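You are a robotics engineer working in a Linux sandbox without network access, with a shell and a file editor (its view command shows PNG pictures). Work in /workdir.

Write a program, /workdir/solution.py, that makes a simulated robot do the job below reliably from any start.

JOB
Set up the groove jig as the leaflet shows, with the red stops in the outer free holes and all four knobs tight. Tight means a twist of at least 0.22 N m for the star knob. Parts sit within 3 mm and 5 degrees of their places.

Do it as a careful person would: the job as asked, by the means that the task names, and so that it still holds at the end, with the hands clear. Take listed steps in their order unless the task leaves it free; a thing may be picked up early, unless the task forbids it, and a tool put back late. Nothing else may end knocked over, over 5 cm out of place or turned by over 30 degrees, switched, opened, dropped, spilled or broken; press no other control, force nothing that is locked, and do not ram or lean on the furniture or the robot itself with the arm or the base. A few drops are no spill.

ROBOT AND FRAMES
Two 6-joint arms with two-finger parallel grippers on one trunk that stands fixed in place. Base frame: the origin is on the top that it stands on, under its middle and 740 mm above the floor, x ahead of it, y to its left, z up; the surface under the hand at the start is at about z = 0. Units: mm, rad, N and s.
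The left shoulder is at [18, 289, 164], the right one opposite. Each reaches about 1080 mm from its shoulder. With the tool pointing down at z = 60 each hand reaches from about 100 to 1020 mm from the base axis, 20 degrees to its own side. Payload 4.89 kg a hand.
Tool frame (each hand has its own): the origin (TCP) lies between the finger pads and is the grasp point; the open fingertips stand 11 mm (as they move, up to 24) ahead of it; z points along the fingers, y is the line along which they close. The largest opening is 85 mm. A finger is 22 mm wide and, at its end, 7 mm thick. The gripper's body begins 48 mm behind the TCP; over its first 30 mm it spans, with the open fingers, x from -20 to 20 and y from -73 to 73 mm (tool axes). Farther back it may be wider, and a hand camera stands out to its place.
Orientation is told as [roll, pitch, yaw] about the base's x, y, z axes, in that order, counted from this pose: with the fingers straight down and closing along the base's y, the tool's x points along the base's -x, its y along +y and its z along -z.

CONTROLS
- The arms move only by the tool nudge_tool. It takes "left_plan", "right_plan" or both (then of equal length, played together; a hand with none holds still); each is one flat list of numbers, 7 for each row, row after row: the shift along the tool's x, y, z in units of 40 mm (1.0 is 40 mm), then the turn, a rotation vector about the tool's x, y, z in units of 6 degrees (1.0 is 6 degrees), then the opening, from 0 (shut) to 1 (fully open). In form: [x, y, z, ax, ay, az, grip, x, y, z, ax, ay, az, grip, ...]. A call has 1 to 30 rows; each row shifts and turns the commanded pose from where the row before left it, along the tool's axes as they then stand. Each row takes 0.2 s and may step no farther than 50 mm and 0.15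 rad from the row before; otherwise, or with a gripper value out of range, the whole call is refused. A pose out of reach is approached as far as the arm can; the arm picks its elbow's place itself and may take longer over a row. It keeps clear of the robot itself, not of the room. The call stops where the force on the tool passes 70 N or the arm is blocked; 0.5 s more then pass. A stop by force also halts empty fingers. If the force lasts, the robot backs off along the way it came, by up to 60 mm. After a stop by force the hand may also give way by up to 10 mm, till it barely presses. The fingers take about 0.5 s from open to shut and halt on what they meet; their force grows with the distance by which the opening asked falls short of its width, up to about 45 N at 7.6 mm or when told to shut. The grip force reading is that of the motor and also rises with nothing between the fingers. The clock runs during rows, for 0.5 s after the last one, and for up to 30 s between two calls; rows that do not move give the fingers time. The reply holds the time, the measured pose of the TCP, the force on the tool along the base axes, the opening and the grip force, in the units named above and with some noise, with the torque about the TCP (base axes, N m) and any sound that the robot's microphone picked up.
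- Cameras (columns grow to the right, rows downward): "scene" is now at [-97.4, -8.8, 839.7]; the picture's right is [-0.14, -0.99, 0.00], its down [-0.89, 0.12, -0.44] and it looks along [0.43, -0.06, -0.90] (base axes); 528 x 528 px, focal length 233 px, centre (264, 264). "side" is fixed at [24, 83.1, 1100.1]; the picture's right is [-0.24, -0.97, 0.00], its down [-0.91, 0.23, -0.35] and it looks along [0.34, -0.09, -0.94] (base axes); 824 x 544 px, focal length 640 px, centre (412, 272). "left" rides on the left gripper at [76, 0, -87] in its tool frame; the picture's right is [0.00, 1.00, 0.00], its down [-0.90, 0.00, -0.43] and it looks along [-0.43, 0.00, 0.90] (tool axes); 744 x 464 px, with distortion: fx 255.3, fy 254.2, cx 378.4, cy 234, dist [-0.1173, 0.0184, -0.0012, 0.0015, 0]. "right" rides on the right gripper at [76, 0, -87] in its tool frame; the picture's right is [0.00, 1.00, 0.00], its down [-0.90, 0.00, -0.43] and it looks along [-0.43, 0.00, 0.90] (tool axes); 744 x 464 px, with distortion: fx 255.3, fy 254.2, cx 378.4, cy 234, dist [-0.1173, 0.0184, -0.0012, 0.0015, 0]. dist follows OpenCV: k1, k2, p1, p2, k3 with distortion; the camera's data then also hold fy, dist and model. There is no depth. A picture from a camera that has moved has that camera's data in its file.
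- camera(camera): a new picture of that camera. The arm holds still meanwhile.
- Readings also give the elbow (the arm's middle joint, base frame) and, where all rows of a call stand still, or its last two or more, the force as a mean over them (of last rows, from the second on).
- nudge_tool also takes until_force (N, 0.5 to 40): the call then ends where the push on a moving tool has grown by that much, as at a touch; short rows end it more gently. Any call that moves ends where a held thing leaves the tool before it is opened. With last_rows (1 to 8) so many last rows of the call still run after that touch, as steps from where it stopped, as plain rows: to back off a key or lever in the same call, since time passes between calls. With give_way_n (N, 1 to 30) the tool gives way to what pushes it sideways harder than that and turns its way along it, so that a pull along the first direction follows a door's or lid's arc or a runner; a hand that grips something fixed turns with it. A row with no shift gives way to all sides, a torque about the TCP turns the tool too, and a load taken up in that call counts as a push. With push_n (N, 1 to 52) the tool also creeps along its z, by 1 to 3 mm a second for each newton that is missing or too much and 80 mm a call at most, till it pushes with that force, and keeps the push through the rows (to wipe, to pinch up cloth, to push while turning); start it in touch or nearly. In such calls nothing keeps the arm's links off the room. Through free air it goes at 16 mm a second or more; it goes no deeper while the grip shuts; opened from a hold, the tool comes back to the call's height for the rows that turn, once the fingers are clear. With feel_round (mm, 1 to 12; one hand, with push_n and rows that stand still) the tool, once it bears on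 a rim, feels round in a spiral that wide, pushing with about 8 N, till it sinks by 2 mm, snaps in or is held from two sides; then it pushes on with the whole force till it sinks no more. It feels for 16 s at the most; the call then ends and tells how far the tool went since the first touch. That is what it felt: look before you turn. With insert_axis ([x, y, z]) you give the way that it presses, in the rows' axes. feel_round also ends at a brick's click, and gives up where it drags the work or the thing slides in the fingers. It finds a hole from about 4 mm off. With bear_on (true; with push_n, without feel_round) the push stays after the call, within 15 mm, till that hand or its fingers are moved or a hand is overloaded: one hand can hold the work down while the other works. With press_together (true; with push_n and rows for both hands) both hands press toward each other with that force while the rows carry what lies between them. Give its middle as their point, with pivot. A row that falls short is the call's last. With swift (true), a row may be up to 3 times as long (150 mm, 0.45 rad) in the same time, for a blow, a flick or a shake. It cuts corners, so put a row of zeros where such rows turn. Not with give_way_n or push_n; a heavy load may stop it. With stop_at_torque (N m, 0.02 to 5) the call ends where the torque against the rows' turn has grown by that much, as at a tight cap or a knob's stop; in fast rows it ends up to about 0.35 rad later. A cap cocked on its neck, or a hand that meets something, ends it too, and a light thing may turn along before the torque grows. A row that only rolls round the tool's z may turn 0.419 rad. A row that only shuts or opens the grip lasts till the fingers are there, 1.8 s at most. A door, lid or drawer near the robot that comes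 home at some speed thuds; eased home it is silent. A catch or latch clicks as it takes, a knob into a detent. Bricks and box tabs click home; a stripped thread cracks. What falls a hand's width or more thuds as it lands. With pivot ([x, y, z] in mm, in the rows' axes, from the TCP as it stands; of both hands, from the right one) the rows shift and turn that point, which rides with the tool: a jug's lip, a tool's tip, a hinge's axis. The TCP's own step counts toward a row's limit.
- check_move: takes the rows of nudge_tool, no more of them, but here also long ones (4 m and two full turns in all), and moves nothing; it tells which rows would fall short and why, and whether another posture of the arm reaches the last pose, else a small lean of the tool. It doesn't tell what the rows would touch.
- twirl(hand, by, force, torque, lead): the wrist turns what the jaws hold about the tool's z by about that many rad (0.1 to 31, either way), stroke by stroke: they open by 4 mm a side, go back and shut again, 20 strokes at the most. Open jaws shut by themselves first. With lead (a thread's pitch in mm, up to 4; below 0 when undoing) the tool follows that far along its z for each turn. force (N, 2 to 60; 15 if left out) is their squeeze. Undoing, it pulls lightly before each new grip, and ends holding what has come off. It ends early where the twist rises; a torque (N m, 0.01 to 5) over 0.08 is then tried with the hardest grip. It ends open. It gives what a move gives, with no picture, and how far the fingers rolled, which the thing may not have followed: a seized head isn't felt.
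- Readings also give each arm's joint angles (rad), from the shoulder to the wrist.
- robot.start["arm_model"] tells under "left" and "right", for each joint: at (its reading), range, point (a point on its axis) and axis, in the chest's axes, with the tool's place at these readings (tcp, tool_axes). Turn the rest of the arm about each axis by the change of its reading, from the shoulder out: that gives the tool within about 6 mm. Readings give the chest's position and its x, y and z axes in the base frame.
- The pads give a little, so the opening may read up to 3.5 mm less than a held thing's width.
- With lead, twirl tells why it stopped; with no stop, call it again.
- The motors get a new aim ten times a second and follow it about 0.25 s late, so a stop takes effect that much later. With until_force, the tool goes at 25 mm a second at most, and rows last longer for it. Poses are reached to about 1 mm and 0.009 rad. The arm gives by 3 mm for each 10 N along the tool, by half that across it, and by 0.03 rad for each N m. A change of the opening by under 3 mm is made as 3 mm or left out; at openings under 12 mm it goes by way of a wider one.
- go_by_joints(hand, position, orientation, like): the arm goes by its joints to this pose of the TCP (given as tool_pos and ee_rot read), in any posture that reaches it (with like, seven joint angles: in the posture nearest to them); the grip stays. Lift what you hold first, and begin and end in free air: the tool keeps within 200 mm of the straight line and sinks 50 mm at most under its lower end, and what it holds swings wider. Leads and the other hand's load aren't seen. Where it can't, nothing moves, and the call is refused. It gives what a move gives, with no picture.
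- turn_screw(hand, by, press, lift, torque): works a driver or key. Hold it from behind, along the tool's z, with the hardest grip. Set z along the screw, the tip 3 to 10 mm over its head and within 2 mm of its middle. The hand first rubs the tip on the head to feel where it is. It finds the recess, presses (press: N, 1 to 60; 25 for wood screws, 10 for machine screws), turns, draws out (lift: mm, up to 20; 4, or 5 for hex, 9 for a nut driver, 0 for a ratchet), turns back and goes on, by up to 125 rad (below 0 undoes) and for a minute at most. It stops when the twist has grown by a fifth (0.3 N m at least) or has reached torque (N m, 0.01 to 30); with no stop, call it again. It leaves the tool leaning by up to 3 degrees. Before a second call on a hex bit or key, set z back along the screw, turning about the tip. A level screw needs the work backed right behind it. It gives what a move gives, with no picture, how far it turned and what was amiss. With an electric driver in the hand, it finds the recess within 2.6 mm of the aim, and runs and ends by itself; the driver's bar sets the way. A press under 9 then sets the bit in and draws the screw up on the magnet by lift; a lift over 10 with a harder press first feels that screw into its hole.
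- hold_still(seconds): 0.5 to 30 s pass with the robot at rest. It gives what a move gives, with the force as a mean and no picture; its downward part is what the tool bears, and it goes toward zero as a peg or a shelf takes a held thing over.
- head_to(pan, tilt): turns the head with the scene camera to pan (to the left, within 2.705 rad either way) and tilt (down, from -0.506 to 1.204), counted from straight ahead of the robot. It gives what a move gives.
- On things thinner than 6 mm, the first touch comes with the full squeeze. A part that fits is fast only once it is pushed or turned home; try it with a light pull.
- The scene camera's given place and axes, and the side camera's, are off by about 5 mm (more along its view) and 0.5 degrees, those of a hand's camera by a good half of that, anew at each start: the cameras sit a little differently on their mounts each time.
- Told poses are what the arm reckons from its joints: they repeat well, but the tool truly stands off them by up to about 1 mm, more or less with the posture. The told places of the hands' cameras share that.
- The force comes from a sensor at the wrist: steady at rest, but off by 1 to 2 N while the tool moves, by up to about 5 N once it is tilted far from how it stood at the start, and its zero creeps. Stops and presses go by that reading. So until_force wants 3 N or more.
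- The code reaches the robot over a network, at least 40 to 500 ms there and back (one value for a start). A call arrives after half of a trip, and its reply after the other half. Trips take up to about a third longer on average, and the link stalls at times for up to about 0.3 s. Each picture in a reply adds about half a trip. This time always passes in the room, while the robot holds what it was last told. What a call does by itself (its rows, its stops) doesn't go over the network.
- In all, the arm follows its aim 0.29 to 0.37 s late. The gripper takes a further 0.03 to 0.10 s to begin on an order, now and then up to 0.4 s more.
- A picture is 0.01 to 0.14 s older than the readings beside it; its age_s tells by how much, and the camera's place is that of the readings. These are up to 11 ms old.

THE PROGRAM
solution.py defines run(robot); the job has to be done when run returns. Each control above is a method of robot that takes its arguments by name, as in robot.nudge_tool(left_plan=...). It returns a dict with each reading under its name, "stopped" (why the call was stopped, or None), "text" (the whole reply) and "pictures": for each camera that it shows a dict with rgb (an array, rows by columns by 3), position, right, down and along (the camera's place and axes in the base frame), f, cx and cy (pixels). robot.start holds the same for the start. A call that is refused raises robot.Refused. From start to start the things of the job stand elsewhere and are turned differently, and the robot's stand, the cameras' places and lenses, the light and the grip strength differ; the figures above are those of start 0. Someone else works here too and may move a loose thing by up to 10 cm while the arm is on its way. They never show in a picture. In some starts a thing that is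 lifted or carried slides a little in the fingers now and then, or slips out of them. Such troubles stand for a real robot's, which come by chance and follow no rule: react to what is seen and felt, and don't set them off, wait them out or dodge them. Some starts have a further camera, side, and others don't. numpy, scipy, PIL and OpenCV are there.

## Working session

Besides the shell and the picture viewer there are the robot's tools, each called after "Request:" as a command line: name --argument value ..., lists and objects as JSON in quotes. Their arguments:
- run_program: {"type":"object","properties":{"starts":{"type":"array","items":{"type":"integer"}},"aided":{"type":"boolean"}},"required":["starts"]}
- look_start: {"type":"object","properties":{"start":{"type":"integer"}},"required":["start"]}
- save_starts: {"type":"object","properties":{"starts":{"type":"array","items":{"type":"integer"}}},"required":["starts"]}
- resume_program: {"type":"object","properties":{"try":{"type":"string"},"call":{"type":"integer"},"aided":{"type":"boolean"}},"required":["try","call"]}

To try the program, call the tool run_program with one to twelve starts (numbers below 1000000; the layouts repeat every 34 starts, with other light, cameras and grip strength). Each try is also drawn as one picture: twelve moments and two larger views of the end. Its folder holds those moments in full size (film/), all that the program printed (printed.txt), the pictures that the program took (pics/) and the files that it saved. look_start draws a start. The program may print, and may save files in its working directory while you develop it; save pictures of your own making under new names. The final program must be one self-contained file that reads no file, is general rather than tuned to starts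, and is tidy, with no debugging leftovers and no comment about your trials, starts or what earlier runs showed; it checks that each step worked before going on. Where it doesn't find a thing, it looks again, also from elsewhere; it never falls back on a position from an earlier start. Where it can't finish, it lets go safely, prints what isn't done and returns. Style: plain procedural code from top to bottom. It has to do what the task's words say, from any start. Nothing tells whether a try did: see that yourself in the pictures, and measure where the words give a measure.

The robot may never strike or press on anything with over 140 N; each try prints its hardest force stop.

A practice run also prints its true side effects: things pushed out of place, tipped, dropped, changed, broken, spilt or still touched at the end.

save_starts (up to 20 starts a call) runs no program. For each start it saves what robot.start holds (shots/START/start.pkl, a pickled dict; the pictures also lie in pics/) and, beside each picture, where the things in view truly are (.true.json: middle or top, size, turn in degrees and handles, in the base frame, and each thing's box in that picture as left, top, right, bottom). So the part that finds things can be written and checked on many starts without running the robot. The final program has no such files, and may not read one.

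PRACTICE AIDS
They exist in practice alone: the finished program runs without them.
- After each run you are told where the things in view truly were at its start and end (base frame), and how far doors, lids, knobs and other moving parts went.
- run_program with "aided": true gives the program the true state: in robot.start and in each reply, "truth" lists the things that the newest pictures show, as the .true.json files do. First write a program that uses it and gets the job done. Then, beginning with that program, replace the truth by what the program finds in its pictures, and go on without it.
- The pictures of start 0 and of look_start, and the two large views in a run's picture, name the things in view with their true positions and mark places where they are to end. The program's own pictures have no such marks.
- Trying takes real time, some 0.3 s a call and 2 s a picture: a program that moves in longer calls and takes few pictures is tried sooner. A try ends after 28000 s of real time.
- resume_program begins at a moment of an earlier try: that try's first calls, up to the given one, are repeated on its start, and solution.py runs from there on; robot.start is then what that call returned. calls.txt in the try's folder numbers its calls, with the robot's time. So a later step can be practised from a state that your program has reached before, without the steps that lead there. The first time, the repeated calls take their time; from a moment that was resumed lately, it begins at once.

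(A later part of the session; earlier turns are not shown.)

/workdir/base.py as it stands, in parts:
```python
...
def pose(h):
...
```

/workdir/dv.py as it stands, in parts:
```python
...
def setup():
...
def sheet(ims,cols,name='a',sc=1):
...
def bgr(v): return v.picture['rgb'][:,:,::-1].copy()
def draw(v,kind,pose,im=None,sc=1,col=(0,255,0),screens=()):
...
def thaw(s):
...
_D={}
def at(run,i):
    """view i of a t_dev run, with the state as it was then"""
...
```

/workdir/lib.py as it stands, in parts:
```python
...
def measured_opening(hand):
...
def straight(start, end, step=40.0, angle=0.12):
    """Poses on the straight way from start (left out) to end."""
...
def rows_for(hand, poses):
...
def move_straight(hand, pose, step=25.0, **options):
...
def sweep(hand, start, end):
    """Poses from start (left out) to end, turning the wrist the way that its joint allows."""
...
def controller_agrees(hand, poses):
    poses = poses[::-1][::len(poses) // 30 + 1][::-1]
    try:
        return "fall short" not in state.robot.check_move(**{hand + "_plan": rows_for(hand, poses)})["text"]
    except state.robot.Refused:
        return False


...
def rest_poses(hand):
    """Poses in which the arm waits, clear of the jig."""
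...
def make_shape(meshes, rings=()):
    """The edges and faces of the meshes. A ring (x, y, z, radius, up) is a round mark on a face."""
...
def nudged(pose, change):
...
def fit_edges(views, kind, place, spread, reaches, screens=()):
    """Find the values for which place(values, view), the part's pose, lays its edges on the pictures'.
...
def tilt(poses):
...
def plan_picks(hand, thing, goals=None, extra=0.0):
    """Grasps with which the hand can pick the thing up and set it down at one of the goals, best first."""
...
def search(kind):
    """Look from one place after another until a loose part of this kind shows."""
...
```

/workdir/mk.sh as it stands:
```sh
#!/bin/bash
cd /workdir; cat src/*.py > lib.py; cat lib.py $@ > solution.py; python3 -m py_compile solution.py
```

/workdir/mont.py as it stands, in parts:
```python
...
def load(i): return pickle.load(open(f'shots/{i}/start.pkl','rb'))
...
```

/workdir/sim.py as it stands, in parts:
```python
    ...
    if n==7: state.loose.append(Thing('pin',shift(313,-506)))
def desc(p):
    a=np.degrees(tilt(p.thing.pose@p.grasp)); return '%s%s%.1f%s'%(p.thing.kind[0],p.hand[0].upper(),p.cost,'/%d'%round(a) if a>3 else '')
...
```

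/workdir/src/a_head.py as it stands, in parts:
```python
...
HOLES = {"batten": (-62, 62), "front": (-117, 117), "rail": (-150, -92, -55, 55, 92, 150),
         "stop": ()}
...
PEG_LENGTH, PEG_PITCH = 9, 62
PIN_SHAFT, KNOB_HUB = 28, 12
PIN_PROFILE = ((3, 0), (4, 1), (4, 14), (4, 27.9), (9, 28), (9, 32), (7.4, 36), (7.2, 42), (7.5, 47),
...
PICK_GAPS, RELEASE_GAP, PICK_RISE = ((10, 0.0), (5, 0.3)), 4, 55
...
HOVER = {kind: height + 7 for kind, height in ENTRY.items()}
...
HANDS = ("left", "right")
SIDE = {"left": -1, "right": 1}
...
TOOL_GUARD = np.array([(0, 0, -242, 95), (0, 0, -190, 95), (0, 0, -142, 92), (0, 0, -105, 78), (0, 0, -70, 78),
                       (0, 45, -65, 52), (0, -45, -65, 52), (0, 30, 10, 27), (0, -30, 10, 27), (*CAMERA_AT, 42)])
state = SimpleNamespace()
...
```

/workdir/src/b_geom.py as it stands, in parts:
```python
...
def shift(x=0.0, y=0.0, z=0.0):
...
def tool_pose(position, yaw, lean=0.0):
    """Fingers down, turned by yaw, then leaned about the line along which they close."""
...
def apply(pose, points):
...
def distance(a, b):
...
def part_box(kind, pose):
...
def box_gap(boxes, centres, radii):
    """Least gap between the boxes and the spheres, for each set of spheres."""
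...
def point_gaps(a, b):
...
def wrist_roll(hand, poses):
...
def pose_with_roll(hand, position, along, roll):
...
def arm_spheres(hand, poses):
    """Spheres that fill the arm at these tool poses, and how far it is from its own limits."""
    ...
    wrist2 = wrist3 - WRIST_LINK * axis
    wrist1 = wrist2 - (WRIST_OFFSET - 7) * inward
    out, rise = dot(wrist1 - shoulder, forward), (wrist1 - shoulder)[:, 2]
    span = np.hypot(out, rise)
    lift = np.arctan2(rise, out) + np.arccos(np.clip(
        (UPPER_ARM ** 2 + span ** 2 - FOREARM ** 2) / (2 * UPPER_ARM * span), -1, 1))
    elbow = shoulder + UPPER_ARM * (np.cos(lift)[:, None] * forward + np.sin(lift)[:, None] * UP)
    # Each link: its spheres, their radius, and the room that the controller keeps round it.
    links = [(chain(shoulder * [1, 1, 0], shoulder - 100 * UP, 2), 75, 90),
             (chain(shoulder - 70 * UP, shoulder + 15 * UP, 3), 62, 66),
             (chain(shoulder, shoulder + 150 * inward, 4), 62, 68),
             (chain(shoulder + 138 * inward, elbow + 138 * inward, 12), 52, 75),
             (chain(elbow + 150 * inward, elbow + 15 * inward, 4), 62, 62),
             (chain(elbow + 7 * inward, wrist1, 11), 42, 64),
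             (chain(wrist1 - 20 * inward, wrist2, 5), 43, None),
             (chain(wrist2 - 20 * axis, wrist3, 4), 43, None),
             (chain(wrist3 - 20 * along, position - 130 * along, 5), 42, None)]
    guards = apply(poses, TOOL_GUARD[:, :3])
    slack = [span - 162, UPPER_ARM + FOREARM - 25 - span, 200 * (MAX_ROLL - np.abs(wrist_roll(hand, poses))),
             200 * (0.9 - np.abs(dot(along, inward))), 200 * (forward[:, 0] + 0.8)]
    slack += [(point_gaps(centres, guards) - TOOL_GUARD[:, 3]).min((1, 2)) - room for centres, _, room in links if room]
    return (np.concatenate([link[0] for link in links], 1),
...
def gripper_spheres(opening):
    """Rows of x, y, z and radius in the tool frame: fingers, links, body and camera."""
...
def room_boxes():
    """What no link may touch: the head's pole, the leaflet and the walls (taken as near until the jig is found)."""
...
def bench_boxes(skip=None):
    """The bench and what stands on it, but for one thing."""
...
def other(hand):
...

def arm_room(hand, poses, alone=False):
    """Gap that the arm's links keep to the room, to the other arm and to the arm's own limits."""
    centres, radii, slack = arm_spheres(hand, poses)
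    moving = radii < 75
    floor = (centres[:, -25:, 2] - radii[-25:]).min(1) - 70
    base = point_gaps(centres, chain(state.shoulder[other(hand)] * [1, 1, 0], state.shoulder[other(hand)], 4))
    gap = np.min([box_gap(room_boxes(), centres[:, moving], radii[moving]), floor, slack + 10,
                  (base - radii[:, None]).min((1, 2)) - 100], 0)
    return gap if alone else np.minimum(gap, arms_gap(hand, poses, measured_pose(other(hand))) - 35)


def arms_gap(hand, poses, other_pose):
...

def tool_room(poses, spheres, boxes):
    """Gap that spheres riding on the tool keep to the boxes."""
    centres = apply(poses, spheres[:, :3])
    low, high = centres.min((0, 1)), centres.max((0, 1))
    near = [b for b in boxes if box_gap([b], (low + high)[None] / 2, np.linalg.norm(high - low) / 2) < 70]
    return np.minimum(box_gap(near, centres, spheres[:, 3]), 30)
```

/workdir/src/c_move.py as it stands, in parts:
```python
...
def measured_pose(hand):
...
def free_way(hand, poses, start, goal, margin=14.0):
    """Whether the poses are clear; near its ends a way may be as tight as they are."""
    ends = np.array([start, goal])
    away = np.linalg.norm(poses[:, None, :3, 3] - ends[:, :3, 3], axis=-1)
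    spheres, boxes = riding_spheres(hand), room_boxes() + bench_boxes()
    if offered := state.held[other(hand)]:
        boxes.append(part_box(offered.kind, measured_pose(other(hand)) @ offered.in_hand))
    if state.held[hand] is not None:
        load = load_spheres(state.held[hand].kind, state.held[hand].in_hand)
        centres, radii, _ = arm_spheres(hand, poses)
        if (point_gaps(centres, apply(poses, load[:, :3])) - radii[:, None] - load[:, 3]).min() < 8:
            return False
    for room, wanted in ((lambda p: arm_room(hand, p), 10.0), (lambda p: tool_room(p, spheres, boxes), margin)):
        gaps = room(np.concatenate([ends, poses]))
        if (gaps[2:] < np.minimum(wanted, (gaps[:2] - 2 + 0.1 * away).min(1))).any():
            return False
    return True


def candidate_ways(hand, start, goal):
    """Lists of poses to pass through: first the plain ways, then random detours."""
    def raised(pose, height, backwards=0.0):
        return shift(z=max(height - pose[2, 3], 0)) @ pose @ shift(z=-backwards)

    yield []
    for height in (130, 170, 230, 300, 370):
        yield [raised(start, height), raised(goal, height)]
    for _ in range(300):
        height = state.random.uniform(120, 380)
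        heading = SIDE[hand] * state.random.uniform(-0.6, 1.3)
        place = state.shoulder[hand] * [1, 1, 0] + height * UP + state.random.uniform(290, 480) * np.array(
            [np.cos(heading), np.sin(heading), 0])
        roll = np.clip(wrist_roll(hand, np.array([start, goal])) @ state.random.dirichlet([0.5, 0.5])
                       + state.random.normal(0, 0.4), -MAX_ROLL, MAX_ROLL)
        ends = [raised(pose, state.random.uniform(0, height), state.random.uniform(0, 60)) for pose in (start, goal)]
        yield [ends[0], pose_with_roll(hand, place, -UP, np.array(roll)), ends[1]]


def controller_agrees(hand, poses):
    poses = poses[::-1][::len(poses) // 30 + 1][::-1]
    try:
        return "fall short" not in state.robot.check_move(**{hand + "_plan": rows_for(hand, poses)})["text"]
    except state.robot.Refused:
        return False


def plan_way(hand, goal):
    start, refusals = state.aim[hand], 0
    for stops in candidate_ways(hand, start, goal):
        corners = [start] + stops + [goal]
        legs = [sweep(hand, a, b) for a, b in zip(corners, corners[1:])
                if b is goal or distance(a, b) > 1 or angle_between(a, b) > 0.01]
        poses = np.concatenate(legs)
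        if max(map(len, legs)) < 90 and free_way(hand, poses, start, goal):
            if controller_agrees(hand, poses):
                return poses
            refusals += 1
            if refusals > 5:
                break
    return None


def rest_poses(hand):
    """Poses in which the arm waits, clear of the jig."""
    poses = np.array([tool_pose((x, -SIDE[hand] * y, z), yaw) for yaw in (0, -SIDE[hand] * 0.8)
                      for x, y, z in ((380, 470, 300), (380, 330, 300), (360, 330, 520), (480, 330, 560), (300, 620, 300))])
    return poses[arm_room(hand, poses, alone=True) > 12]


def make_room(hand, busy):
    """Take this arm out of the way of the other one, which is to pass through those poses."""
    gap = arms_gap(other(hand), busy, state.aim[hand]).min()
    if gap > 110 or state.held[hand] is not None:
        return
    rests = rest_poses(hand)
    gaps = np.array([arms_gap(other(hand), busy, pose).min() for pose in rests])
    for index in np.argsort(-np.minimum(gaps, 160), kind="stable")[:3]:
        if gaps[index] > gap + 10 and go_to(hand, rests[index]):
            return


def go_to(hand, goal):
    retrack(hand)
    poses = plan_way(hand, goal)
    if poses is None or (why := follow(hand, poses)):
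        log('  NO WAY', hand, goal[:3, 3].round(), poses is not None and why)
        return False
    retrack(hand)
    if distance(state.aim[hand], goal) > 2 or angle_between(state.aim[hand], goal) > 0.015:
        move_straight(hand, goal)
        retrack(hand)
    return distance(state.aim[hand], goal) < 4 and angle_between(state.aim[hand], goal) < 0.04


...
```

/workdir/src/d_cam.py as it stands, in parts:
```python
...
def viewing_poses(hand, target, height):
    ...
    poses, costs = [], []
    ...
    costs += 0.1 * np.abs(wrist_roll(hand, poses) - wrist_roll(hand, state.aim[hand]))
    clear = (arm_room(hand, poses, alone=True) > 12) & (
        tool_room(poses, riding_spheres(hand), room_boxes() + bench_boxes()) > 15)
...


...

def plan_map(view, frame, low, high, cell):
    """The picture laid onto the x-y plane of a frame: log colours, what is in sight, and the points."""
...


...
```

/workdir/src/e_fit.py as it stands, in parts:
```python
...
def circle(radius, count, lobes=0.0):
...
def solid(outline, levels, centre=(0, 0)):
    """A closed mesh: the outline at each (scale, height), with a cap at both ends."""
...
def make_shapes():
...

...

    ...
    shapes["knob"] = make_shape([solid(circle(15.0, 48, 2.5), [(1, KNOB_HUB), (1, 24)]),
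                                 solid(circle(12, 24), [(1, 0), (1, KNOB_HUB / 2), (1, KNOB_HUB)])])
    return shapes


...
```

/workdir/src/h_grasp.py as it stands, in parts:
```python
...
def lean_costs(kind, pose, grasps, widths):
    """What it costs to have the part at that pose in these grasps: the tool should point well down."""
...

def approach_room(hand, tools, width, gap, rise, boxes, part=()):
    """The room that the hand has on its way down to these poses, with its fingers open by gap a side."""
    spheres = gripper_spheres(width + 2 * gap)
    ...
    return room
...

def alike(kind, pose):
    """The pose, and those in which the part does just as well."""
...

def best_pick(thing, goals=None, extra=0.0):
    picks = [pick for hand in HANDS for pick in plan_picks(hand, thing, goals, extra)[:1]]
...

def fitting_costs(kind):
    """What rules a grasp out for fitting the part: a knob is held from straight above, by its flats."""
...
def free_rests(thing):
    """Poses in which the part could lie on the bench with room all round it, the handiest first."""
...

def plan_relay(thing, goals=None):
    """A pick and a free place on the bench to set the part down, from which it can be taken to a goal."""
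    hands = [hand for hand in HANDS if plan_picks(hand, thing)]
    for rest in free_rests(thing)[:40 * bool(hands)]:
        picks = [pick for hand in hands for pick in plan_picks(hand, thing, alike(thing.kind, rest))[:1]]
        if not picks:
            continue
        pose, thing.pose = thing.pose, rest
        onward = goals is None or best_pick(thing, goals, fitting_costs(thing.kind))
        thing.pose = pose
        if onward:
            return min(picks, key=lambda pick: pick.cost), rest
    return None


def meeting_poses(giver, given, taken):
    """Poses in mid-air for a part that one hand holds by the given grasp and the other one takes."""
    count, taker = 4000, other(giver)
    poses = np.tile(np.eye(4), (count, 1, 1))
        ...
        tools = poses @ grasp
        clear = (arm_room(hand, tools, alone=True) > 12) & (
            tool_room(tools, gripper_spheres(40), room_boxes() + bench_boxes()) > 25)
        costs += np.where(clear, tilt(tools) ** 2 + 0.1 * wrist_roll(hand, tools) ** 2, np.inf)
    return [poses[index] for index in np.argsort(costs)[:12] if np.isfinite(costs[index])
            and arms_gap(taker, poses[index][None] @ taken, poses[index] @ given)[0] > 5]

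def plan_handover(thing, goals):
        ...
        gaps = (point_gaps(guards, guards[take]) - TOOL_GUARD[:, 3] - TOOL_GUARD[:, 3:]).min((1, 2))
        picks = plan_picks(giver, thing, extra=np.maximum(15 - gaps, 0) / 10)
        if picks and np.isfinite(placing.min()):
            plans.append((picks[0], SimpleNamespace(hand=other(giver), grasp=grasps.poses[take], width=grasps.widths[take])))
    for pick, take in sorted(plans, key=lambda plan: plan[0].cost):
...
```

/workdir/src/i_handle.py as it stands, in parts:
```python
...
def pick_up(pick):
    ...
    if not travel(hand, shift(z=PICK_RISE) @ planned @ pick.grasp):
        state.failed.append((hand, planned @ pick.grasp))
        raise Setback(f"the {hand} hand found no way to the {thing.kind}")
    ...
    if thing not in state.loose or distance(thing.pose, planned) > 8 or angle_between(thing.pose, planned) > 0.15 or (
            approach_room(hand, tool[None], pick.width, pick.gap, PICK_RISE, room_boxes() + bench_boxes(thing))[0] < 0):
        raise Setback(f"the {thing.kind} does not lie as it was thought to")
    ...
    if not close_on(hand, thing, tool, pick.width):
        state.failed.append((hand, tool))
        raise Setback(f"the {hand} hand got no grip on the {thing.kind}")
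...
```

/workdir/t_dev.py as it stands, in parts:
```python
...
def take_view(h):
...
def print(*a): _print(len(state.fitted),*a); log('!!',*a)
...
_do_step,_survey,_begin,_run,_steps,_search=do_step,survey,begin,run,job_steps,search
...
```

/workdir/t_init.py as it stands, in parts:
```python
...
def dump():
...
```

```bash
cd /workdir && cat > d1.py <<'EOF'
from dv import *
ims=[]
for r,i in (('018*106',46),('018*106',56),('018*106',70),('018*106',74),('018*106',80),('018*106',49),('018*102',51),('018*123',58)):
    v=at(r,i); t=state.held[v.hand]; sc=3
    im=cv2.resize(bgr(v),None,fx=sc,fy=sc,interpolation=cv2.INTER_CUBIC); im=(255*(im/255.)**.55).astype(np.uint8)
    draw(v,t.kind,v.tool@t.in_hand,im,sc,(0,255,255)); ims.append(im[220*sc:360*sc,315*sc:435*sc]); print(t.in_hand[:3,3].round(1),measured_opening(v.hand))
sheet(ims,4)
EOF
python3 d1.py
```

```text
[ 0.2 -0.  29.3] 32.5
[ 0.8  0.  30.4] 31.9
[ 0.6  0.  30.5] 31.9
[-0.2 -0.1 29.3] 31.9
[ 0.6  0.1 29.5] 31.9
[ 0.   0.1 30.8] 31.9
[-0.4 -0.  28.7] 31.9
[-0.2 -0.  29.8] 32.0
```

View /workdir/pics/a.png

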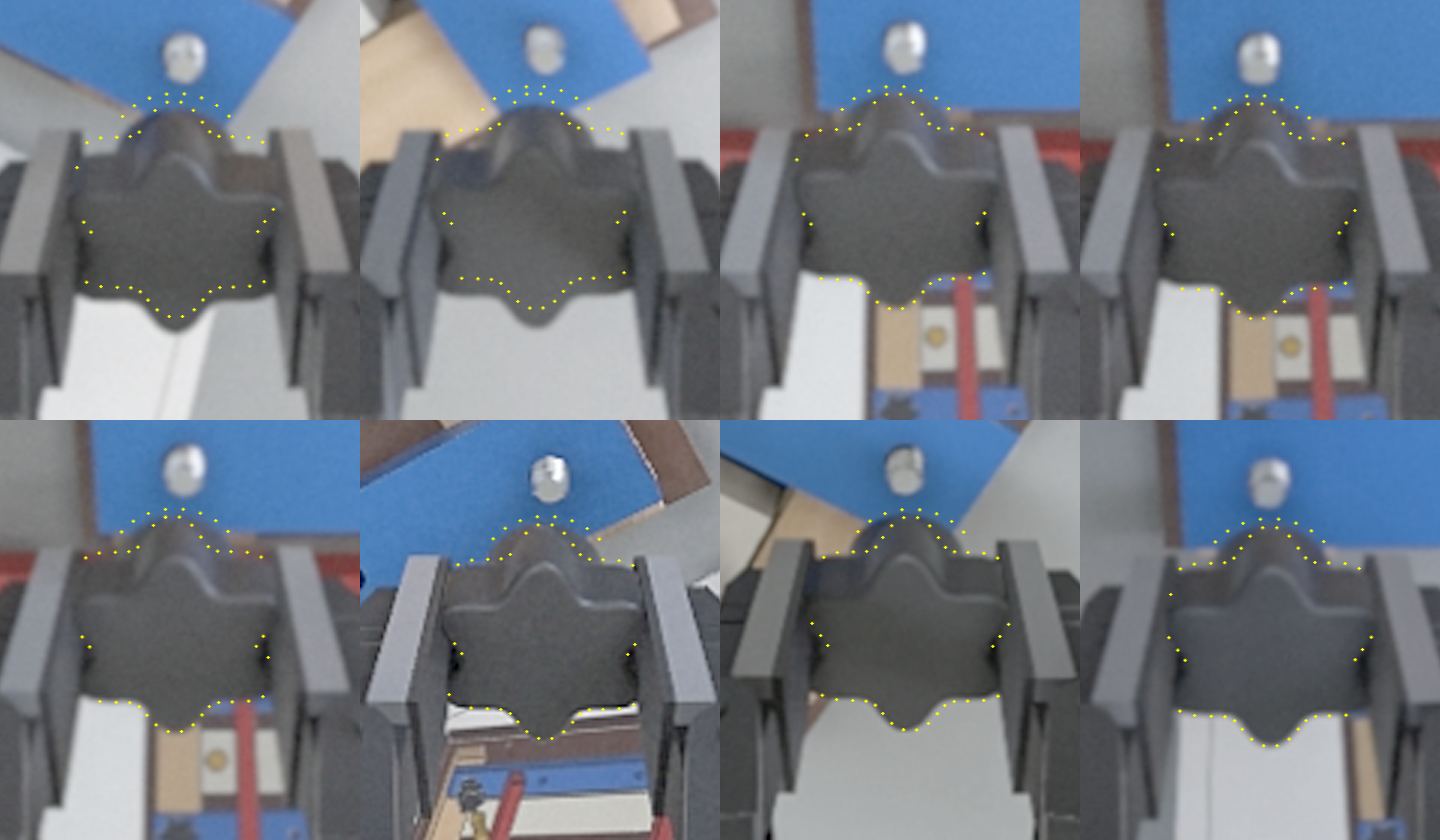

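```bash
cd /workdir; sed -n '279,296p' runs/018_start117/calls.txt | awk '{printf "%s:%s:%s ", $1,$2,substr($4,1,3)}'; echo; sed -n '330,405p' runs/018_start123/calls.txt | awk '{printf "%s ", substr($4,1,1)}'; echo; cat > d1.py <<'EOF'
from dv import *
np.set_printoptions(suppress=True,precision=1)
for d in ('018_start117','018_start123'):
    f=sorted(glob.glob('runs/%s/cp_*.pkl'%d))[-1]; n,s,rep=pickle.load(open(f,'rb')); setup(); thaw(s); state.reply=rep; state.failed=[]
    for t in state.loose:
        if t.kind=='knob' and t.pose[0,3]<200:
            print(d,t.pose[:3,3])
            for h in HANDS:
                P=plan_picks(h,t)
                if not P: print(h,'none'); continue
                T=t.pose@P[0].grasp; print(h,len(P),P[0].cost,tilt(T),T[:3,2],'roll',wrist_roll(h,T[None]),'alone',arm_room(h,np.array([T,shift(z=55)@T]),True),'slack',arm_spheres(h,T[None])[2])
                print('   gaps',[(r[:3,3].round().tolist(),round(arms_gap(h,np.array([T,shift(z=55)@T]),r).min())) for r in rest_poses(other(h))])
EOF
python3 d1.py
```

```text
279:614.4:nud 280:617.5:nud 281:620.9:nud 282:624.1:nud 283:627.5:nud 284:630.6:nud 285:634.1:nud 286:635.5:che 287:637.2:nud 288:640.3:nud 289:643.3:nud 290:645.6:che 291:649.7:nud 292:649.8:che 293:652.7:nud 294:652.8:che 295:653.7:nud 
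n c n c c c c c c n c c n c c c c c c n c c c c c c n c c n c n n n n n c n c c c c c c n c c c c c c n c c c c c c n c c c c c c n c n n n c c n c n n 
018_start117 [ 100.8 -277.7   -0. ]
left 60 0.9968073711516203 0.17453292519951055 [ 0.1 -0.1 -1. ] roll [0.5] alone [12.6 12.6] slack [2.6]
   gaps [([380.0, -330.0, 300.0], -90), ([360.0, -330.0, 520.0], -90), ([480.0, -330.0, 560.0], -88), ([380.0, -330.0, 300.0], -90), ([360.0, -330.0, 520.0], -90), ([480.0, -330.0, 560.0], -88)]
right 27 1.7757259015889868 0.6981317007988276 [-0.5 -0.4 -0.8] roll [0.2] alone [12.6 12.6] slack [2.6]
   gaps [([380.0, 470.0, 300.0], 358), ([380.0, 330.0, 300.0], 357), ([360.0, 330.0, 520.0], 357), ([480.0, 330.0, 560.0], 358), ([300.0, 620.0, 300.0], 324), ([380.0, 470.0, 300.0], 358), ([380.0, 330.0, 300.0], 357), ([360.0, 330.0, 520.0], 357), ([480.0, 330.0, 560.0], 358), ([300.0, 620.0, 300.0], 324)]
```

```bash
cd /workdir && cat > t_c.py <<'EOF'
def run(robot):
    np.set_printoptions(suppress=True); _begin(robot); R=np.random.default_rng(1); h='right'; out=[]
    move_straight(h,tool_pose((380,-400,250),0))
    while len(out)<700:
        a=R.uniform(-1.5,2.0); d=R.uniform(85,230); p=np.array([60+d*np.cos(a),-420+d*np.sin(a),R.uniform(18,85)])
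        b=a+R.normal(0,.6); l=R.uniform(.1,1.15); al=-np.array([np.sin(l)*np.cos(b),np.sin(l)*np.sin(b),np.cos(l)])
        T=pose_with_roll(h,p,al,np.array(R.uniform(-2.9,2.9))); s=arm_spheres(h,T[None])[2][0]
        if not -30<s<20: continue
        mid=shift(90*np.cos(b),90*np.sin(b),50)@T
        P=np.concatenate([sweep(h,state.aim[h],mid)[::-3][::-1],straight(mid,T,25)])
        try: r=robot.check_move(right_plan=rows_for(h,P))
        except robot.Refused as e: continue
        out.append((T,s,len(P),r['text']))
    pickle.dump(out,open('chk.pkl','wb'))
EOF
./mk.sh t_dev.py t_c.py
```

```text
(no output)
```

Request:
run_program --starts '[0]'

```text
start 0: the program ran to its end; ended at 105 s after 707 calls; force stops 0; side effects: none; picture: runs/019_start0/film.png
truly, at the start (base frame, mm): drawer front middle [438.0, 369.0, 9.0], turned -169.0 degrees; jig batten middle [202.0, -264.0, 10.0], turned -81.0 degrees; guide rail middle [269.0, 199.0, 5.0], turned -7.0 degrees; end stop middle [496.0, -286.0, 26.0], turned -90.0 degrees; index pin middle [463.0, 35.0, 29.0], turned -97.0 degrees; jig batten middle [281.0, -331.0, 10.0], turned -90.0 degrees; guide rail middle [410.0, 274.0, 5.0], turned -1.0 degrees; end stop middle [496.0, -336.0, 26.0], turned -90.0 degrees; index pin middle [424.0, -562.0, 29.0], turned -120.0 degrees; star knob middle [448.0, -461.0, 12.0], turned 70.0 degrees; star knob middle [333.0, -455.0, 12.0], turned 162.0 degrees; star knob middle [276.0, -408.0, 12.0], turned -87.0 degrees; leaflet middle [583.0, -26.0, 133.0], turned -90.0 degrees
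truly, at the end (base frame, mm): drawer front middle [438.0, 369.0, 9.0], turned -169.0 degrees; jig batten middle [202.0, -264.0, 10.0], turned -81.0 degrees; guide rail middle [269.0, 199.0, 5.0], turned -7.0 degrees; end stop middle [496.0, -286.0, 26.0], turned -90.0 degrees; index pin middle [463.0, 35.0, 29.0], turned -97.0 degrees; jig batten middle [281.0, -331.0, 10.0], turned -90.0 degrees; guide rail middle [410.0, 274.0, 5.0], turned -1.0 degrees; end stop middle [496.0, -336.0, 26.0], turned -90.0 degrees; index pin middle [424.0, -562.0, 29.0], turned -120.0 degrees; star knob middle [448.0, -461.0, 12.0], turned 70.0 degrees; star knob middle [333.0, -455.0, 12.0], turned 162.0 degrees; star knob middle [210.0, -522.0, 12.0], turned -120.0 degrees; star knob middle [276.0, -408.0, 12.0], turned -87.0 degrees; leaflet middle [583.0, -26.0, 133.0], turned -90.0 degrees
```

```bash
cd /workdir && cat > d1.py <<'EOF'
from dv import *
np.set_printoptions(suppress=True,precision=1)
setup(); D=pickle.load(open('runs/019_start0/chk.pkl','rb'))
import collections
print([d[3][:400] for d in D if 'fall short' in d[3]][0])
print(collections.Counter(re.sub(r'[-\d.]+','#',d[3].split('\n')[0])[-170:] for d in D).most_common(6))
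s=np.array([d[1] for d in D]); bad=np.array(['fall short' in d[3] for d in D])
for lo in range(-30,20,5): m=(s>=lo)&(s<lo+5); print(lo,m.sum(),bad[m].sum())
EOF
python3 d1.py | cut -c1-1500
```

```text
right hand would fall short: row 14 (row 14: the arm would meet the robot's body; short by 14.0 mm and 0.0 rad; no clear posture reaches the last pose from here; it does with the tool turned by [0.052, 0.227, 0.105] rad about the base axes)
[('every row is in reach', 536), ("would meet the robot's body; short by # mm and # rad; no clear posture reaches the last pose from here; it does with the tool turned by [#, #, #] rad about the base axes)", 110), ("right hand would fall short: row #, # (row #: the arm would meet the robot's body; short by # mm and # rad; no clear posture reaches the last pose from here)", 15), ("right hand would fall short: row # (row #: the arm would meet the robot's body; short by # mm and # rad; no clear posture reaches the last pose from here)", 6), ("right hand would fall short: row #, #, #, # (row #: the arm would meet the robot's body; short by # mm and # rad; another posture of the arm reaches the last pose)", 4), ("right hand would fall short: row # (row #: the arm would meet the robot's body; short by # mm and # rad; another posture of the arm reaches the last pose)", 4)]
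-30 42 37
-25 36 30
-20 33 23
-15 64 17
-10 104 20
-5 117 15
0 304 22
5 0 0
10 0 0
15 0 0
```

```bash
cd /workdir && cat > d1.py <<'EOF'
from dv import *
np.set_printoptions(suppress=True,precision=0,linewidth=200)
setup(); D=pickle.load(open('runs/019_start0/chk.pkl','rb'))
T=np.array([d[0] for d in D]); s=np.array([d[1] for d in D])
bad=np.array([bool(re.search(r'\b%d\b[^(]*\(row'%d[2],d[3])) for d in D]); print(bad.sum())
short=np.array([float((re.findall(r'short by ([\d.]+) mm',d[3]) or [0])[0]) for d in D])
c,r,_=arm_spheres('right',T); g=apply(T,TOOL_GUARD[:,:3]); G=point_gaps(c,g)-TOOL_GUARD[:,3]
L=np.cumsum([0,2,3,4,12,4,11]); room=[90,66,68,75,62,64]
F=np.stack([G[:,a:b].min(1)-m for a,b,m in zip(L,L[1:],room)],1)  # n,link,guard
import collections
lim=[np.unravel_index(f.argmin(),f.shape) for f in F]
for nm,m in (('ok but slack<-8',~bad&(s<-8)),('bad, slack>-5',bad&(s>-5)),('bad, slack<-5',bad&(s<-5))):
    print(nm,m.sum(),collections.Counter((int(a),int(b)) for (a,b),k in zip(lim,m) if k).most_common(8))
print('min of F among ok'); print(F[~bad].min(0))
F0=F-F[~bad].min(0); m=bad&(F0.min((1,2))>=0); print('unexplained',m.sum())
for i in np.flatnonzero(m)[:25]:
    p=T[i,:3,3]-(60,-420,0); print(p,'az %d d %d tilt %d roll %d short %.0f'%(np.degrees(np.arctan2(p[1],p[0])),np.hypot(*p[:2]),np.degrees(tilt(T[i])),np.degrees(wrist_roll('right',T[i][None])[0]),short[i]),'w3',c[i,-5]-(60,-420,0),'w1',c[i,35]-(60,-420,0),np.unravel_index(F0[i,:5].argmin(),(5,10))[0],round(F0[i,:5].min()))
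EOF
python3 d1.py | cut -c1-220
```

```text
144
ok but slack<-8 102 [((5, 1), 61), ((0, 7), 11), ((0, 8), 7), ((3, 9), 6), ((2, 9), 6), ((5, 2), 4), ((2, 5), 2), ((3, 6), 1)]
bad, slack>-5 24 [((5, 1), 10), ((5, 0), 8), ((3, 7), 1), ((0, 8), 1), ((3, 6), 1), ((0, 7), 1), ((3, 5), 1), ((2, 5), 1)]
bad, slack<-5 120 [((0, 8), 20), ((0, 7), 16), ((3, 2), 14), ((3, 5), 14), ((3, 6), 13), ((5, 1), 9), ((3, 9), 9), ((2, 6), 8)]
min of F among ok
[[110.  66.  29.  11. -20.   4.   5. -26. -30.   4.]
 [ 80.  48.  26.  23.  -1.   7.  13.  -1.  -7.   1.]
 [ 44.  12.  -6.   1.  -8. -15.  -8.   7.  23. -25.]
 [ 37.   4. -13.  -7. -16. -16.  -9.   3.  18. -21.]
 [312. 326. 327. 342. 346. 332. 333. 390. 393. 321.]
 [  3. -21. -25.  -5.  10.  21.  28. 108. 118. -17.]]
unexplained 56
[ 87. -87.  68.] az -45 d 123 tilt 34 roll 159 short 14 w3 [ 174. -209.  283.] w1 [  28. -136.  320.] 2 3
[-64. 187.  71.] az 108 d 197 tilt 41 roll 138 short 26 w3 [-103.  356.  267.] w1 [ 19. 255. 316.] 4 15
[125. -95.  53.] az -37 d 156 tilt 38 roll -95 short 9 w3 [ 167. -251.  259.] w1 [  28. -176.  305.] 3 1
[177.  89.  80.] az 26 d 197 tilt 13 roll 96 short 4 w3 [238.  74. 335.] w1 [106. -22. 339.] 3 9
[-53. 219.  84.] az 103 d 225 tilt 55 roll 144 short 21 w3 [-30. 433. 233.] w1 [ 77. 330. 304.] 4 5
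[-16. 188.  63.] az 94 d 188 tilt 40 roll 95 short 11 w3 [-175.  248.  263.] w1 [-26. 165. 284.] 4 14
[155. -90.  81.] az -30 d 179 tilt 22 roll -90 short 5 w3 [ 206. -178.  323.] w1 [  52. -126.  343.] 3 3
[-44. 136.  32.] az 107 d 142 tilt 48 roll 89 short 42 w3 [-73. 331. 204.] w1 [ 40. 224. 264.] 4 17
[ 45. 111.  40.] az 68 d 119 tilt 65 roll -66 short 12 w3 [183. 306. 148.] w1 [213. 163. 230.] 0 11
[-44. 220.  44.] az 101 d 224 tilt 44 roll 19 short 5 w3 [-84. 399. 232.] w1 [ 35. 294. 285.] 4 17
[65. 93. 56.] az 55 d 113 tilt 45 roll 36 short 8 w3 [207. 212. 241.] w1 [165.  60. 294.] 3 9
[115.  -2.  38.] az 0 d 114 tilt 53 roll 51 short 14 w3 [ 288. -123.  193.] w1 [ 139. -151.  261.] 3 9
[  70. -120.   47.] az -59 d 138 tilt 46 roll 70 short 6 w3 [ 223. -236.  226.] w1 [  67. -193.  278.] 4 17
[  32. -220.   61.] az -81 d 222 tilt 32 roll -117 short 27 w3 [ -73. -315.  281.] w1 [-115. -164.  318.] 4 18
[-38. 196.  31.] az 100 d 199 tilt 44 roll -59 short 73 w3 [-92. 370. 220.] w1 [ 28. 265. 271.] 4 19
[141. -46.  38.] az -18 d 148 tilt 33 roll -49 short 4 w3 [ 248. -144.  256.] w1 [  87. -130.  293.] 0 5
[87. 75. 40.] az 40 d 114 tilt 55 roll 26 short 9 w3 [217. 247. 189.] w1 [200.  92. 256.] 0 14
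[-55. 173.  49.] az 107 d 181 tilt 56 roll 58 short 49 w3 [-74. 391. 193.] w1 [ 43. 298. 265.] 4 11
[  27. -163.   28.] az -80 d 165 tilt 34 roll -82 short 24 w3 [ -42. -294.  244.] w1 [ -93. -143.  284.] 3 15
[ -3. 110.  58.] az 91 d 110 tilt 56 roll -29 short 6 w3 [ -3. 329. 202.] w1 [ 87. 205. 272.] 0 5
[ 26. 185.  27.] az 81 d 186 tilt 9 roll -108 short 12 w3 [ 26. 229. 285.] w1 [ 52.  67. 278.] 1 2
[  18. -119.   28.] az -81 d 120 tilt 65 roll 26 short 9 w3 [ 125. -331.  139.] w1 [  -7. -261.  218.] 4 14
[135. -12.  30.] az -5 d 135 tilt 40 roll -47 short 12 w3 [292.  51. 230.] w1 [159. -47. 269.] 0 6
[ 73. 176.  31.] az 67 d 190 tilt 10 roll 138 short 5 w3 [ 76. 223. 288.] w1 [ 69.  58. 280.] 1 8
[-29. 155.  53.] az 100 d 157 tilt 59 roll -135 short 10 w3 [-229.  259.  186.] w1 [-74. 225. 252.] 4 15
```

```bash
cd /workdir && cp -r src src_018 && python3 - <<'EOF'
def sub(f,a,b):
    s=open(f).read(); assert s.count(a)==1,(f,a,s.count(a)); open(f,'w').write(s.replace(a,b))
def between(f,a,b,new):
    s=open(f).read(); i=s.index(a); j=s.index(b,i) if b else len(s); open(f,'w').write(s[:i]+new+s[j:])
g='src/b_geom.py'
sub(g,'2), 75, 90)','2), 75, 75)'); sub(g,'11), 42, 64)','11), 42, 45)')
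between(g,'def arm_room(','def tool_room(','''def guard_spheres(hand, poses):
    centres, radii, _ = arm_spheres(hand, poses)
    return np.concatenate([centres, apply(poses, TOOL_GUARD[:, :3])], 1), np.r_[radii + 20, TOOL_GUARD[:, 3]]


def arms_gaps(hand, poses, other_poses):
    """For each pose of the other arm and each of this one: the gap between the two arms' guards."""
    centres, radii = guard_spheres(hand, poses)
    others, _ = guard_spheres(other(hand), other_poses)
    return np.array([(point_gaps(centres, rest) - radii[:, None] - radii).min((1, 2)) for rest in others])


def arm_room(hand, poses, other_poses=None):
    """The gap that the arm's links keep to the room, and its slack to the controller's limits.

    The other arm counts where poses are given for it; it may take the best of them.
    """
    centres, radii, slack = arm_spheres(hand, poses)
    moving = radii < 75
    floor = (centres[:, -25:, 2] - radii[-25:]).min(1) - 70
    if other_poses is not None:
        slack = np.minimum(slack, arms_gaps(hand, poses, other_poses).max(0))
    return np.minimum(box_gap(room_boxes(), centres[:, moving], radii[moving]), floor), slack


def at_ease(hand, poses, other_poses=None):
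    gap, slack = arm_room(hand, poses, other_poses)
    return (gap > 12) & (slack > 5)


''')
c='src/c_move.py'
between(c,'    for room, wanted in ((lambda','def candidate_ways','''    poses = np.concatenate([ends, poses])
    gap, slack = arm_room(hand, poses, measured_pose(other(hand))[None])
    room = tool_room(poses, spheres, boxes)
    return min(gap[1], room[1]) > 0 and all(
        (gaps[2:] >= np.minimum(wanted, (gaps[:2] - 2 + 0.1 * away).min(1))).all()
        for gaps, wanted in ((gap, 10), (slack, 0), (room, margin)))


''')
between(c,'def controller_agrees','def plan_way','''def short_rows(hand, poses):
    """Which of the poses the controller says that it would not reach."""
    try:
        reply = state.robot.check_move(**{hand + "_plan": rows_for(hand, poses)})
    except state.robot.Refused:
        return list(range(len(poses)))
    rows = reply["text"].partition("fall short:")[2].partition("(")[0]
    return [int(word) - 1 for word in rows.replace(",", " ").split() if word.isdigit()]


def thinned(poses, count):
    return poses[::-1][::len(poses) // count + 1][::-1]


def can_reach(hand, tool):
    """Whether the controller lets the hand go down to this pose from above it."""
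    above = shift(z=PICK_RISE) @ tool
    outside = above @ shift(z=-80)
    poses = np.concatenate([thinned(sweep(hand, state.aim[hand], outside), 22), straight(outside, above),
                            straight(above, tool, 20)])
    return max(short_rows(hand, poses), default=0) < len(poses) - 4


''')
sub(c,'if controller_agrees(hand, poses):','if not short_rows(hand, thinned(poses, 30)):')
between(c,'def rest_poses','def go_to','''def rest_poses(hand):
    """Poses in which the arm waits, clear of the jig."""
    spots = ((380, 470, 300), (380, 330, 300), (360, 330, 520), (480, 330, 560), (300, 620, 300), (330, 440, 480))
    poses = np.array([tool_pose((x, -SIDE[hand] * y, z), yaw) for yaw in (0, -SIDE[hand] * 0.8) for x, y, z in spots])
    return poses[at_ease(hand, poses)]


def make_room(hand, busy):
    """Take this arm out of the way of the other one, which is to pass through those poses."""
    gap = arms_gaps(other(hand), busy, state.aim[hand][None]).min()
    if gap > 50 or state.held[hand] is not None:
        return
    rests = rest_poses(hand)
    gaps = arms_gaps(other(hand), busy, rests)
    merit = np.minimum(gaps.min(1), 100) + 3 * np.minimum(gaps[:, 0], 10)
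    for index in np.argsort(-merit, kind="stable")[:3]:
        if distance(rests[index], state.aim[hand]) < 10 or go_to(hand, rests[index]):
            return


''')
sub('src/d_cam.py','''    clear = (arm_room(hand, poses, alone=True) > 12) & (''','''    clear = at_ease(hand, poses, rest_poses(other(hand))) & (''')
sub('src/d_cam.py','''def plan_map(''','''def view_from_aside(hand):
    """A second picture from a little to the side, as a list: together with the first it gives depth."""
    for side in (60, -60):
        if go_to(hand, shift(z=15) @ state.aim[hand] @ shift(y=side)):
            return [take_view(hand)]
    return []


def plan_map(''')
sub('src/e_fit.py','solid(circle(12, 24), [(1, 0)','solid(circle(KNOB_HUB_RADIUS, 24), [(1, 0)')
sub('src/a_head.py','PIN_SHAFT, KNOB_HUB = 28, 12','PIN_SHAFT, KNOB_HUB, KNOB_HUB_RADIUS = 28, 12, 11')

h='src/h_grasp.py'
between(h,'def approach_room(','def alike(','''def hand_room(tools, width, gap, boxes, part=()):
    """The room that the hand has on its way down to these poses, with its fingers open by gap a side."""
    spheres = gripper_spheres(width + 2 * gap)
    return np.min([tool_room(shift(z=3.5) @ tools, gripper_spheres(width), boxes)] + [
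        tool_room(shift(z=height) @ tools, spheres, [*boxes, *part]) for height in (3.5, 16, 30)], 0)


def tightness(room):
    return np.where(room < 1.2, np.inf, np.maximum(4.5 - room, 0) / 3)


def reach_costs(hand, tools, rise, least_slack=0.0):
    """What it costs the arm to go down to these poses from that far above, and its slack there."""
    gap, slack = np.min([arm_room(hand, shift(z=height) @ tools, rest_poses(other(hand))) for height in (0, rise)], 0)
    return tightness(gap - 4) + np.where(slack < least_slack, np.inf, np.maximum(12 - slack, 0) / 20), slack


def placing_costs(hand, kind, tools, width, skip=None):
    room = hand_room(tools, width, RELEASE_GAP, room_boxes() + bench_boxes(skip))
    costs = tightness(room) + 0.06 * wrist_roll(hand, tools) ** 2
    if (usable := np.isfinite(costs)).any():
        costs[usable] += reach_costs(hand, tools[usable], HOVER[kind] + 10)[0]
    return costs


def plan_pick(hand, thing, goals=None, extra=0.0):
    """The best grasp with which the hand can pick the thing up and set it down at one of the goals."""
    kind, grasps = thing.kind, state.grasps[thing.kind]
    tools = thing.pose @ grasps.poses
    costs = (grasps.costs + extra + lean_costs(kind, thing.pose, grasps.poses, grasps.widths)
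             + 0.04 * wrist_roll(hand, tools) ** 2 + max(SIDE[hand] * thing.pose[1, 3], 0) / 300)
    for failed_hand, failed, penalty in state.failed:
        if failed_hand == hand:
            costs += penalty * np.exp(-((tools - failed)[:, :3] ** 2 @ (3, 3, 3, 1 / 900)).sum(1))
    if goals is not None:
        leaning = np.array([lean_costs(kind, goal, grasps.poses, grasps.widths) for goal in goals])
        costs += leaning.min(0)
    order = np.flatnonzero(np.isfinite(costs))
    if len(order):
        gap, slack = arm_room(hand, tools[order])
        order = order[(gap > 5) & (slack > -15)]
    order = order[np.argsort(costs[order])]
    boxes, part = room_boxes() + bench_boxes(thing), [part_box(kind, thing.pose)] * (kind in HOLES)
    best, checks = None, 0
    while len(order) and checks < 30 and (best is None or costs[order[0]] < best.cost - 0.1):
        width = grasps.widths[order[0]]
        batch = order[grasps.widths[order] == width][:50]
        order = order[~np.isin(order, batch)]
        options = [tightness(hand_room(tools[batch], width, gap, boxes, part)) + cost for gap, cost in PICK_GAPS]
        reaching, slack = reach_costs(hand, tools[batch], PICK_RISE, -15)
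        total = costs[batch] + np.min(options, 0) + reaching
        if goals is not None and (usable := np.isfinite(total)).any():
            placed = (goals[:, None] @ grasps.poses[batch[usable]]).reshape(-1, 4, 4)
            placing, lean = placing_costs(hand, kind, placed, width, thing), leaning[:, batch[usable]]
            total[usable] += (placing.reshape(lean.shape) + lean).min(0) - lean.min(0)
        for index in np.argsort(total):
            if total[index] >= (best.cost if best else np.inf) or checks >= 30:
                break
            if slack[index] > 18 or abs(tools[batch[index], 1, 3] - state.shoulder[hand][1]) > 400 or (
                    can_reach(hand, tools[batch[index]])):
                best = SimpleNamespace(hand=hand, thing=thing, grasp=grasps.poses[batch[index]], width=width,
                                       gap=PICK_GAPS[np.argmin(options, 0)[index]][0], cost=total[index])
            else:
                checks += 1
                state.failed.append((hand, tools[batch[index]], 0.15))
    return best


''')
between(h,'def best_pick(','def fitting_costs','''def best_pick(thing, goals=None, extra=0.0, hands=HANDS):
    picks = [pick for hand in hands if (pick := plan_pick(hand, thing, goals, extra))]
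    return min(picks, key=lambda pick: pick.cost, default=None)


''')
between(h,'def plan_relay(','def meeting_poses','''def plan_relay(thing, goals=None):
    """A pick and a free place on the bench to set the part down, from which it can be taken to a goal.

    A knob that lies on its head may also be set on its side, as the first half of turning it over.
    """
    hands = [hand for hand in HANDS if plan_pick(hand, thing)]
    pose, kind = thing.pose, thing.kind
    for rest in free_rests(thing)[:40 * bool(hands)]:
        thing.pose = rest
        halfway = kind == "knob" and pose[2, 2] < -0.7 and abs(rest[2, 2]) < 0.1
        onward = goals is None or (halfway or best_pick(thing, goals, fitting_costs(kind)))
        thing.pose = pose
        if onward and (pick := best_pick(thing, alike(kind, rest), hands=hands)):
            return pick, rest
    return None


''')
sub(h,'''        clear = (arm_room(hand, tools, alone=True) > 12) & (
            tool_room(tools, gripper_spheres(40), room_boxes() + bench_boxes()) > 25)''','''        clear = at_ease(hand, tools) & (tool_room(tools, gripper_spheres(40), room_boxes() + bench_boxes()) > 25)''')
sub(h,'''arms_gap(taker, poses[index][None] @ taken, poses[index] @ given)[0] > 5]''','''arms_gaps(taker, poses[index][None] @ taken, poses[index][None] @ given).min() > -25]''')
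sub(h,'''        picks = plan_picks(giver, thing, extra=np.maximum(15 - gaps, 0) / 10)
        if picks and np.isfinite(placing.min()):
            plans.append((picks[0], ''','''        pick = plan_pick(giver, thing, extra=np.maximum(15 - gaps, 0) / 10)
        if pick and np.isfinite(placing.min()):
            plans.append((pick, ''')
i='src/i_handle.py'
sub(i,'state.failed.append((hand, planned @ pick.grasp))','state.failed.append((hand, planned @ pick.grasp, 1.5))')
sub(i,'state.failed.append((hand, tool))','state.failed.append((hand, tool, 0.7))')
sub(i,'''approach_room(hand, tool[None], pick.width, pick.gap, PICK_RISE, room_boxes() + bench_boxes(thing))[0] < 0):''','''hand_room(tool[None], pick.width, pick.gap, room_boxes() + bench_boxes(thing))[0] < 0):''')
sub(i,'''approach_room(
                hand, tool[None], measured_opening(hand), 0, HOVER[held.kind], room_boxes() + bench_boxes())[0] < 0:''','''hand_room(
                tool[None], measured_opening(hand), 0, room_boxes() + bench_boxes())[0] < -1:''')
sub('sim.py','def desc(p):','lib.can_reach=lambda h,t: arm_spheres(h,t[None])[2][0]>-5\ndef desc(p):')
EOF
./mk.sh t_dev.py; (timeout 550 python3 sim.py 15 21 26 > o1.txt 2>&1 & timeout 550 python3 sim.py 2 28 13 > o2.txt 2>&1; wait); cat o1.txt o2.txt
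```

```text
15 clear:pR0.3 bR1.4 pR0.3/10 relay(pR0.5>176,97;1s) pL3.2/40 rL0.8 rL0.7/10 relay(kR2.9/40>229,-193;2s) kR0.8 relay(kR2.1/30>348,-342;3s) relay(kR0.6/20>404,-407;1s) kL2.5 sR0.8 sR0.8 18
21 bR1.3 pR0.3/10 pR0.3/10 relay(kR0.1/10>465,-443;2s) relay(kR2.6/40>302,-279;2s) relay(kR0.1/10>604,-425;2s) sR0.8 sR0.8 18
26 bR1.0/20 fL1.2/20 relay(kR2.0/30>284,-594;1s) relay(kR0.1/10>541,-579;1s) sR0.8 sR0.8 14
2 bR0.5/10 relay(pR2.7/40>257,-178;0s) pL4.1/40 rL0.9 kL1.1 kL1.3 relay(kR1.4/30>357,-428;1s) kL2.7 relay(kR2.2/40>350,-429;1s) kL2.7 sR0.8 stop:NO[467. 147.   9.] 22
28 clear:pR0.3 bR0.5/10 bR0.5/10 pR3.5/40 relay(pR0.6>299,-272;1s) pR3.4/40 rL0.7/10 rL1.5 kL1.4 relay(kR1.1/30>342,-364;3s) relay(kR2.1/30>332,-566;2s) sR0.8 sR0.8 20
13 bR0.5/10 bR0.8 kR2.0 relay(kR2.9/40>284,-594;1s) sR0.8 sR0.8 12
```

```bash
cd /workdir && cat > d1.py <<'EOF'
from dv import *
np.set_printoptions(suppress=True,precision=2,linewidth=200)
V=[]
for r in ('018*102','018*123','018*110','018*104'):
    at(r,0); D=_D=__import__('dv')._D[glob.glob('/workdir/runs/'+r)[0]]
    for i,d in enumerate(D):
        st=pickle.loads(d[4]); t=st['held'][d[1]]
        if t and t['kind']=='knob' and abs(t['in_hand'][2,2])>.99: V.append((r,i))
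V=V[::3]
for R,H in ((12,12),(11,12),(10.5,12),(10,12),(11,11),(11,13),(11,10)):
    out=[]
    for r,i in V:
        v=at(r,i); t=state.held[v.hand]
        state.shapes['knob']=make_shape([solid(circle(15.0, 48, 2.5), [(1, H), (1, 24)]),solid(circle(R, 24), [(1, 0), (1, H / 2), (1, H)])])
        x,sh,n=fit_edges([v],'knob',lambda x,_=None:v.tool@nudged(np.eye(4),x)@t.in_hand,(2,1,2,.01,.04,.03),(8,5,3,2.5)); out.append([sh,*x[:3],x[4]*100])
    print(R,H,np.mean(out,0),np.min(out,0)[0])
EOF
python3 d1.py
```

```text
12 12 [ 0.65 -0.28  0.    0.43 -0.13] 0.5778198838233948
11 12 [ 0.79 -0.09 -0.02  0.4  -0.46] 0.7305832505226135
10.5 12 [ 0.75  0.3  -0.02 -0.02  0.3 ] 0.7088024020195007
10 12 [ 0.66  0.34 -0.01 -0.03  0.32] 0.6148335933685303
11 11 [ 0.73 -0.22 -0.01  0.46 -0.23] 0.6520497798919678
11 13 [ 0.86 -0.11 -0.02  0.4  -0.37] 0.8260869383811951
11 10 [ 0.69 -0.02 -0.02  0.35 -0.47] 0.6125113368034363
```

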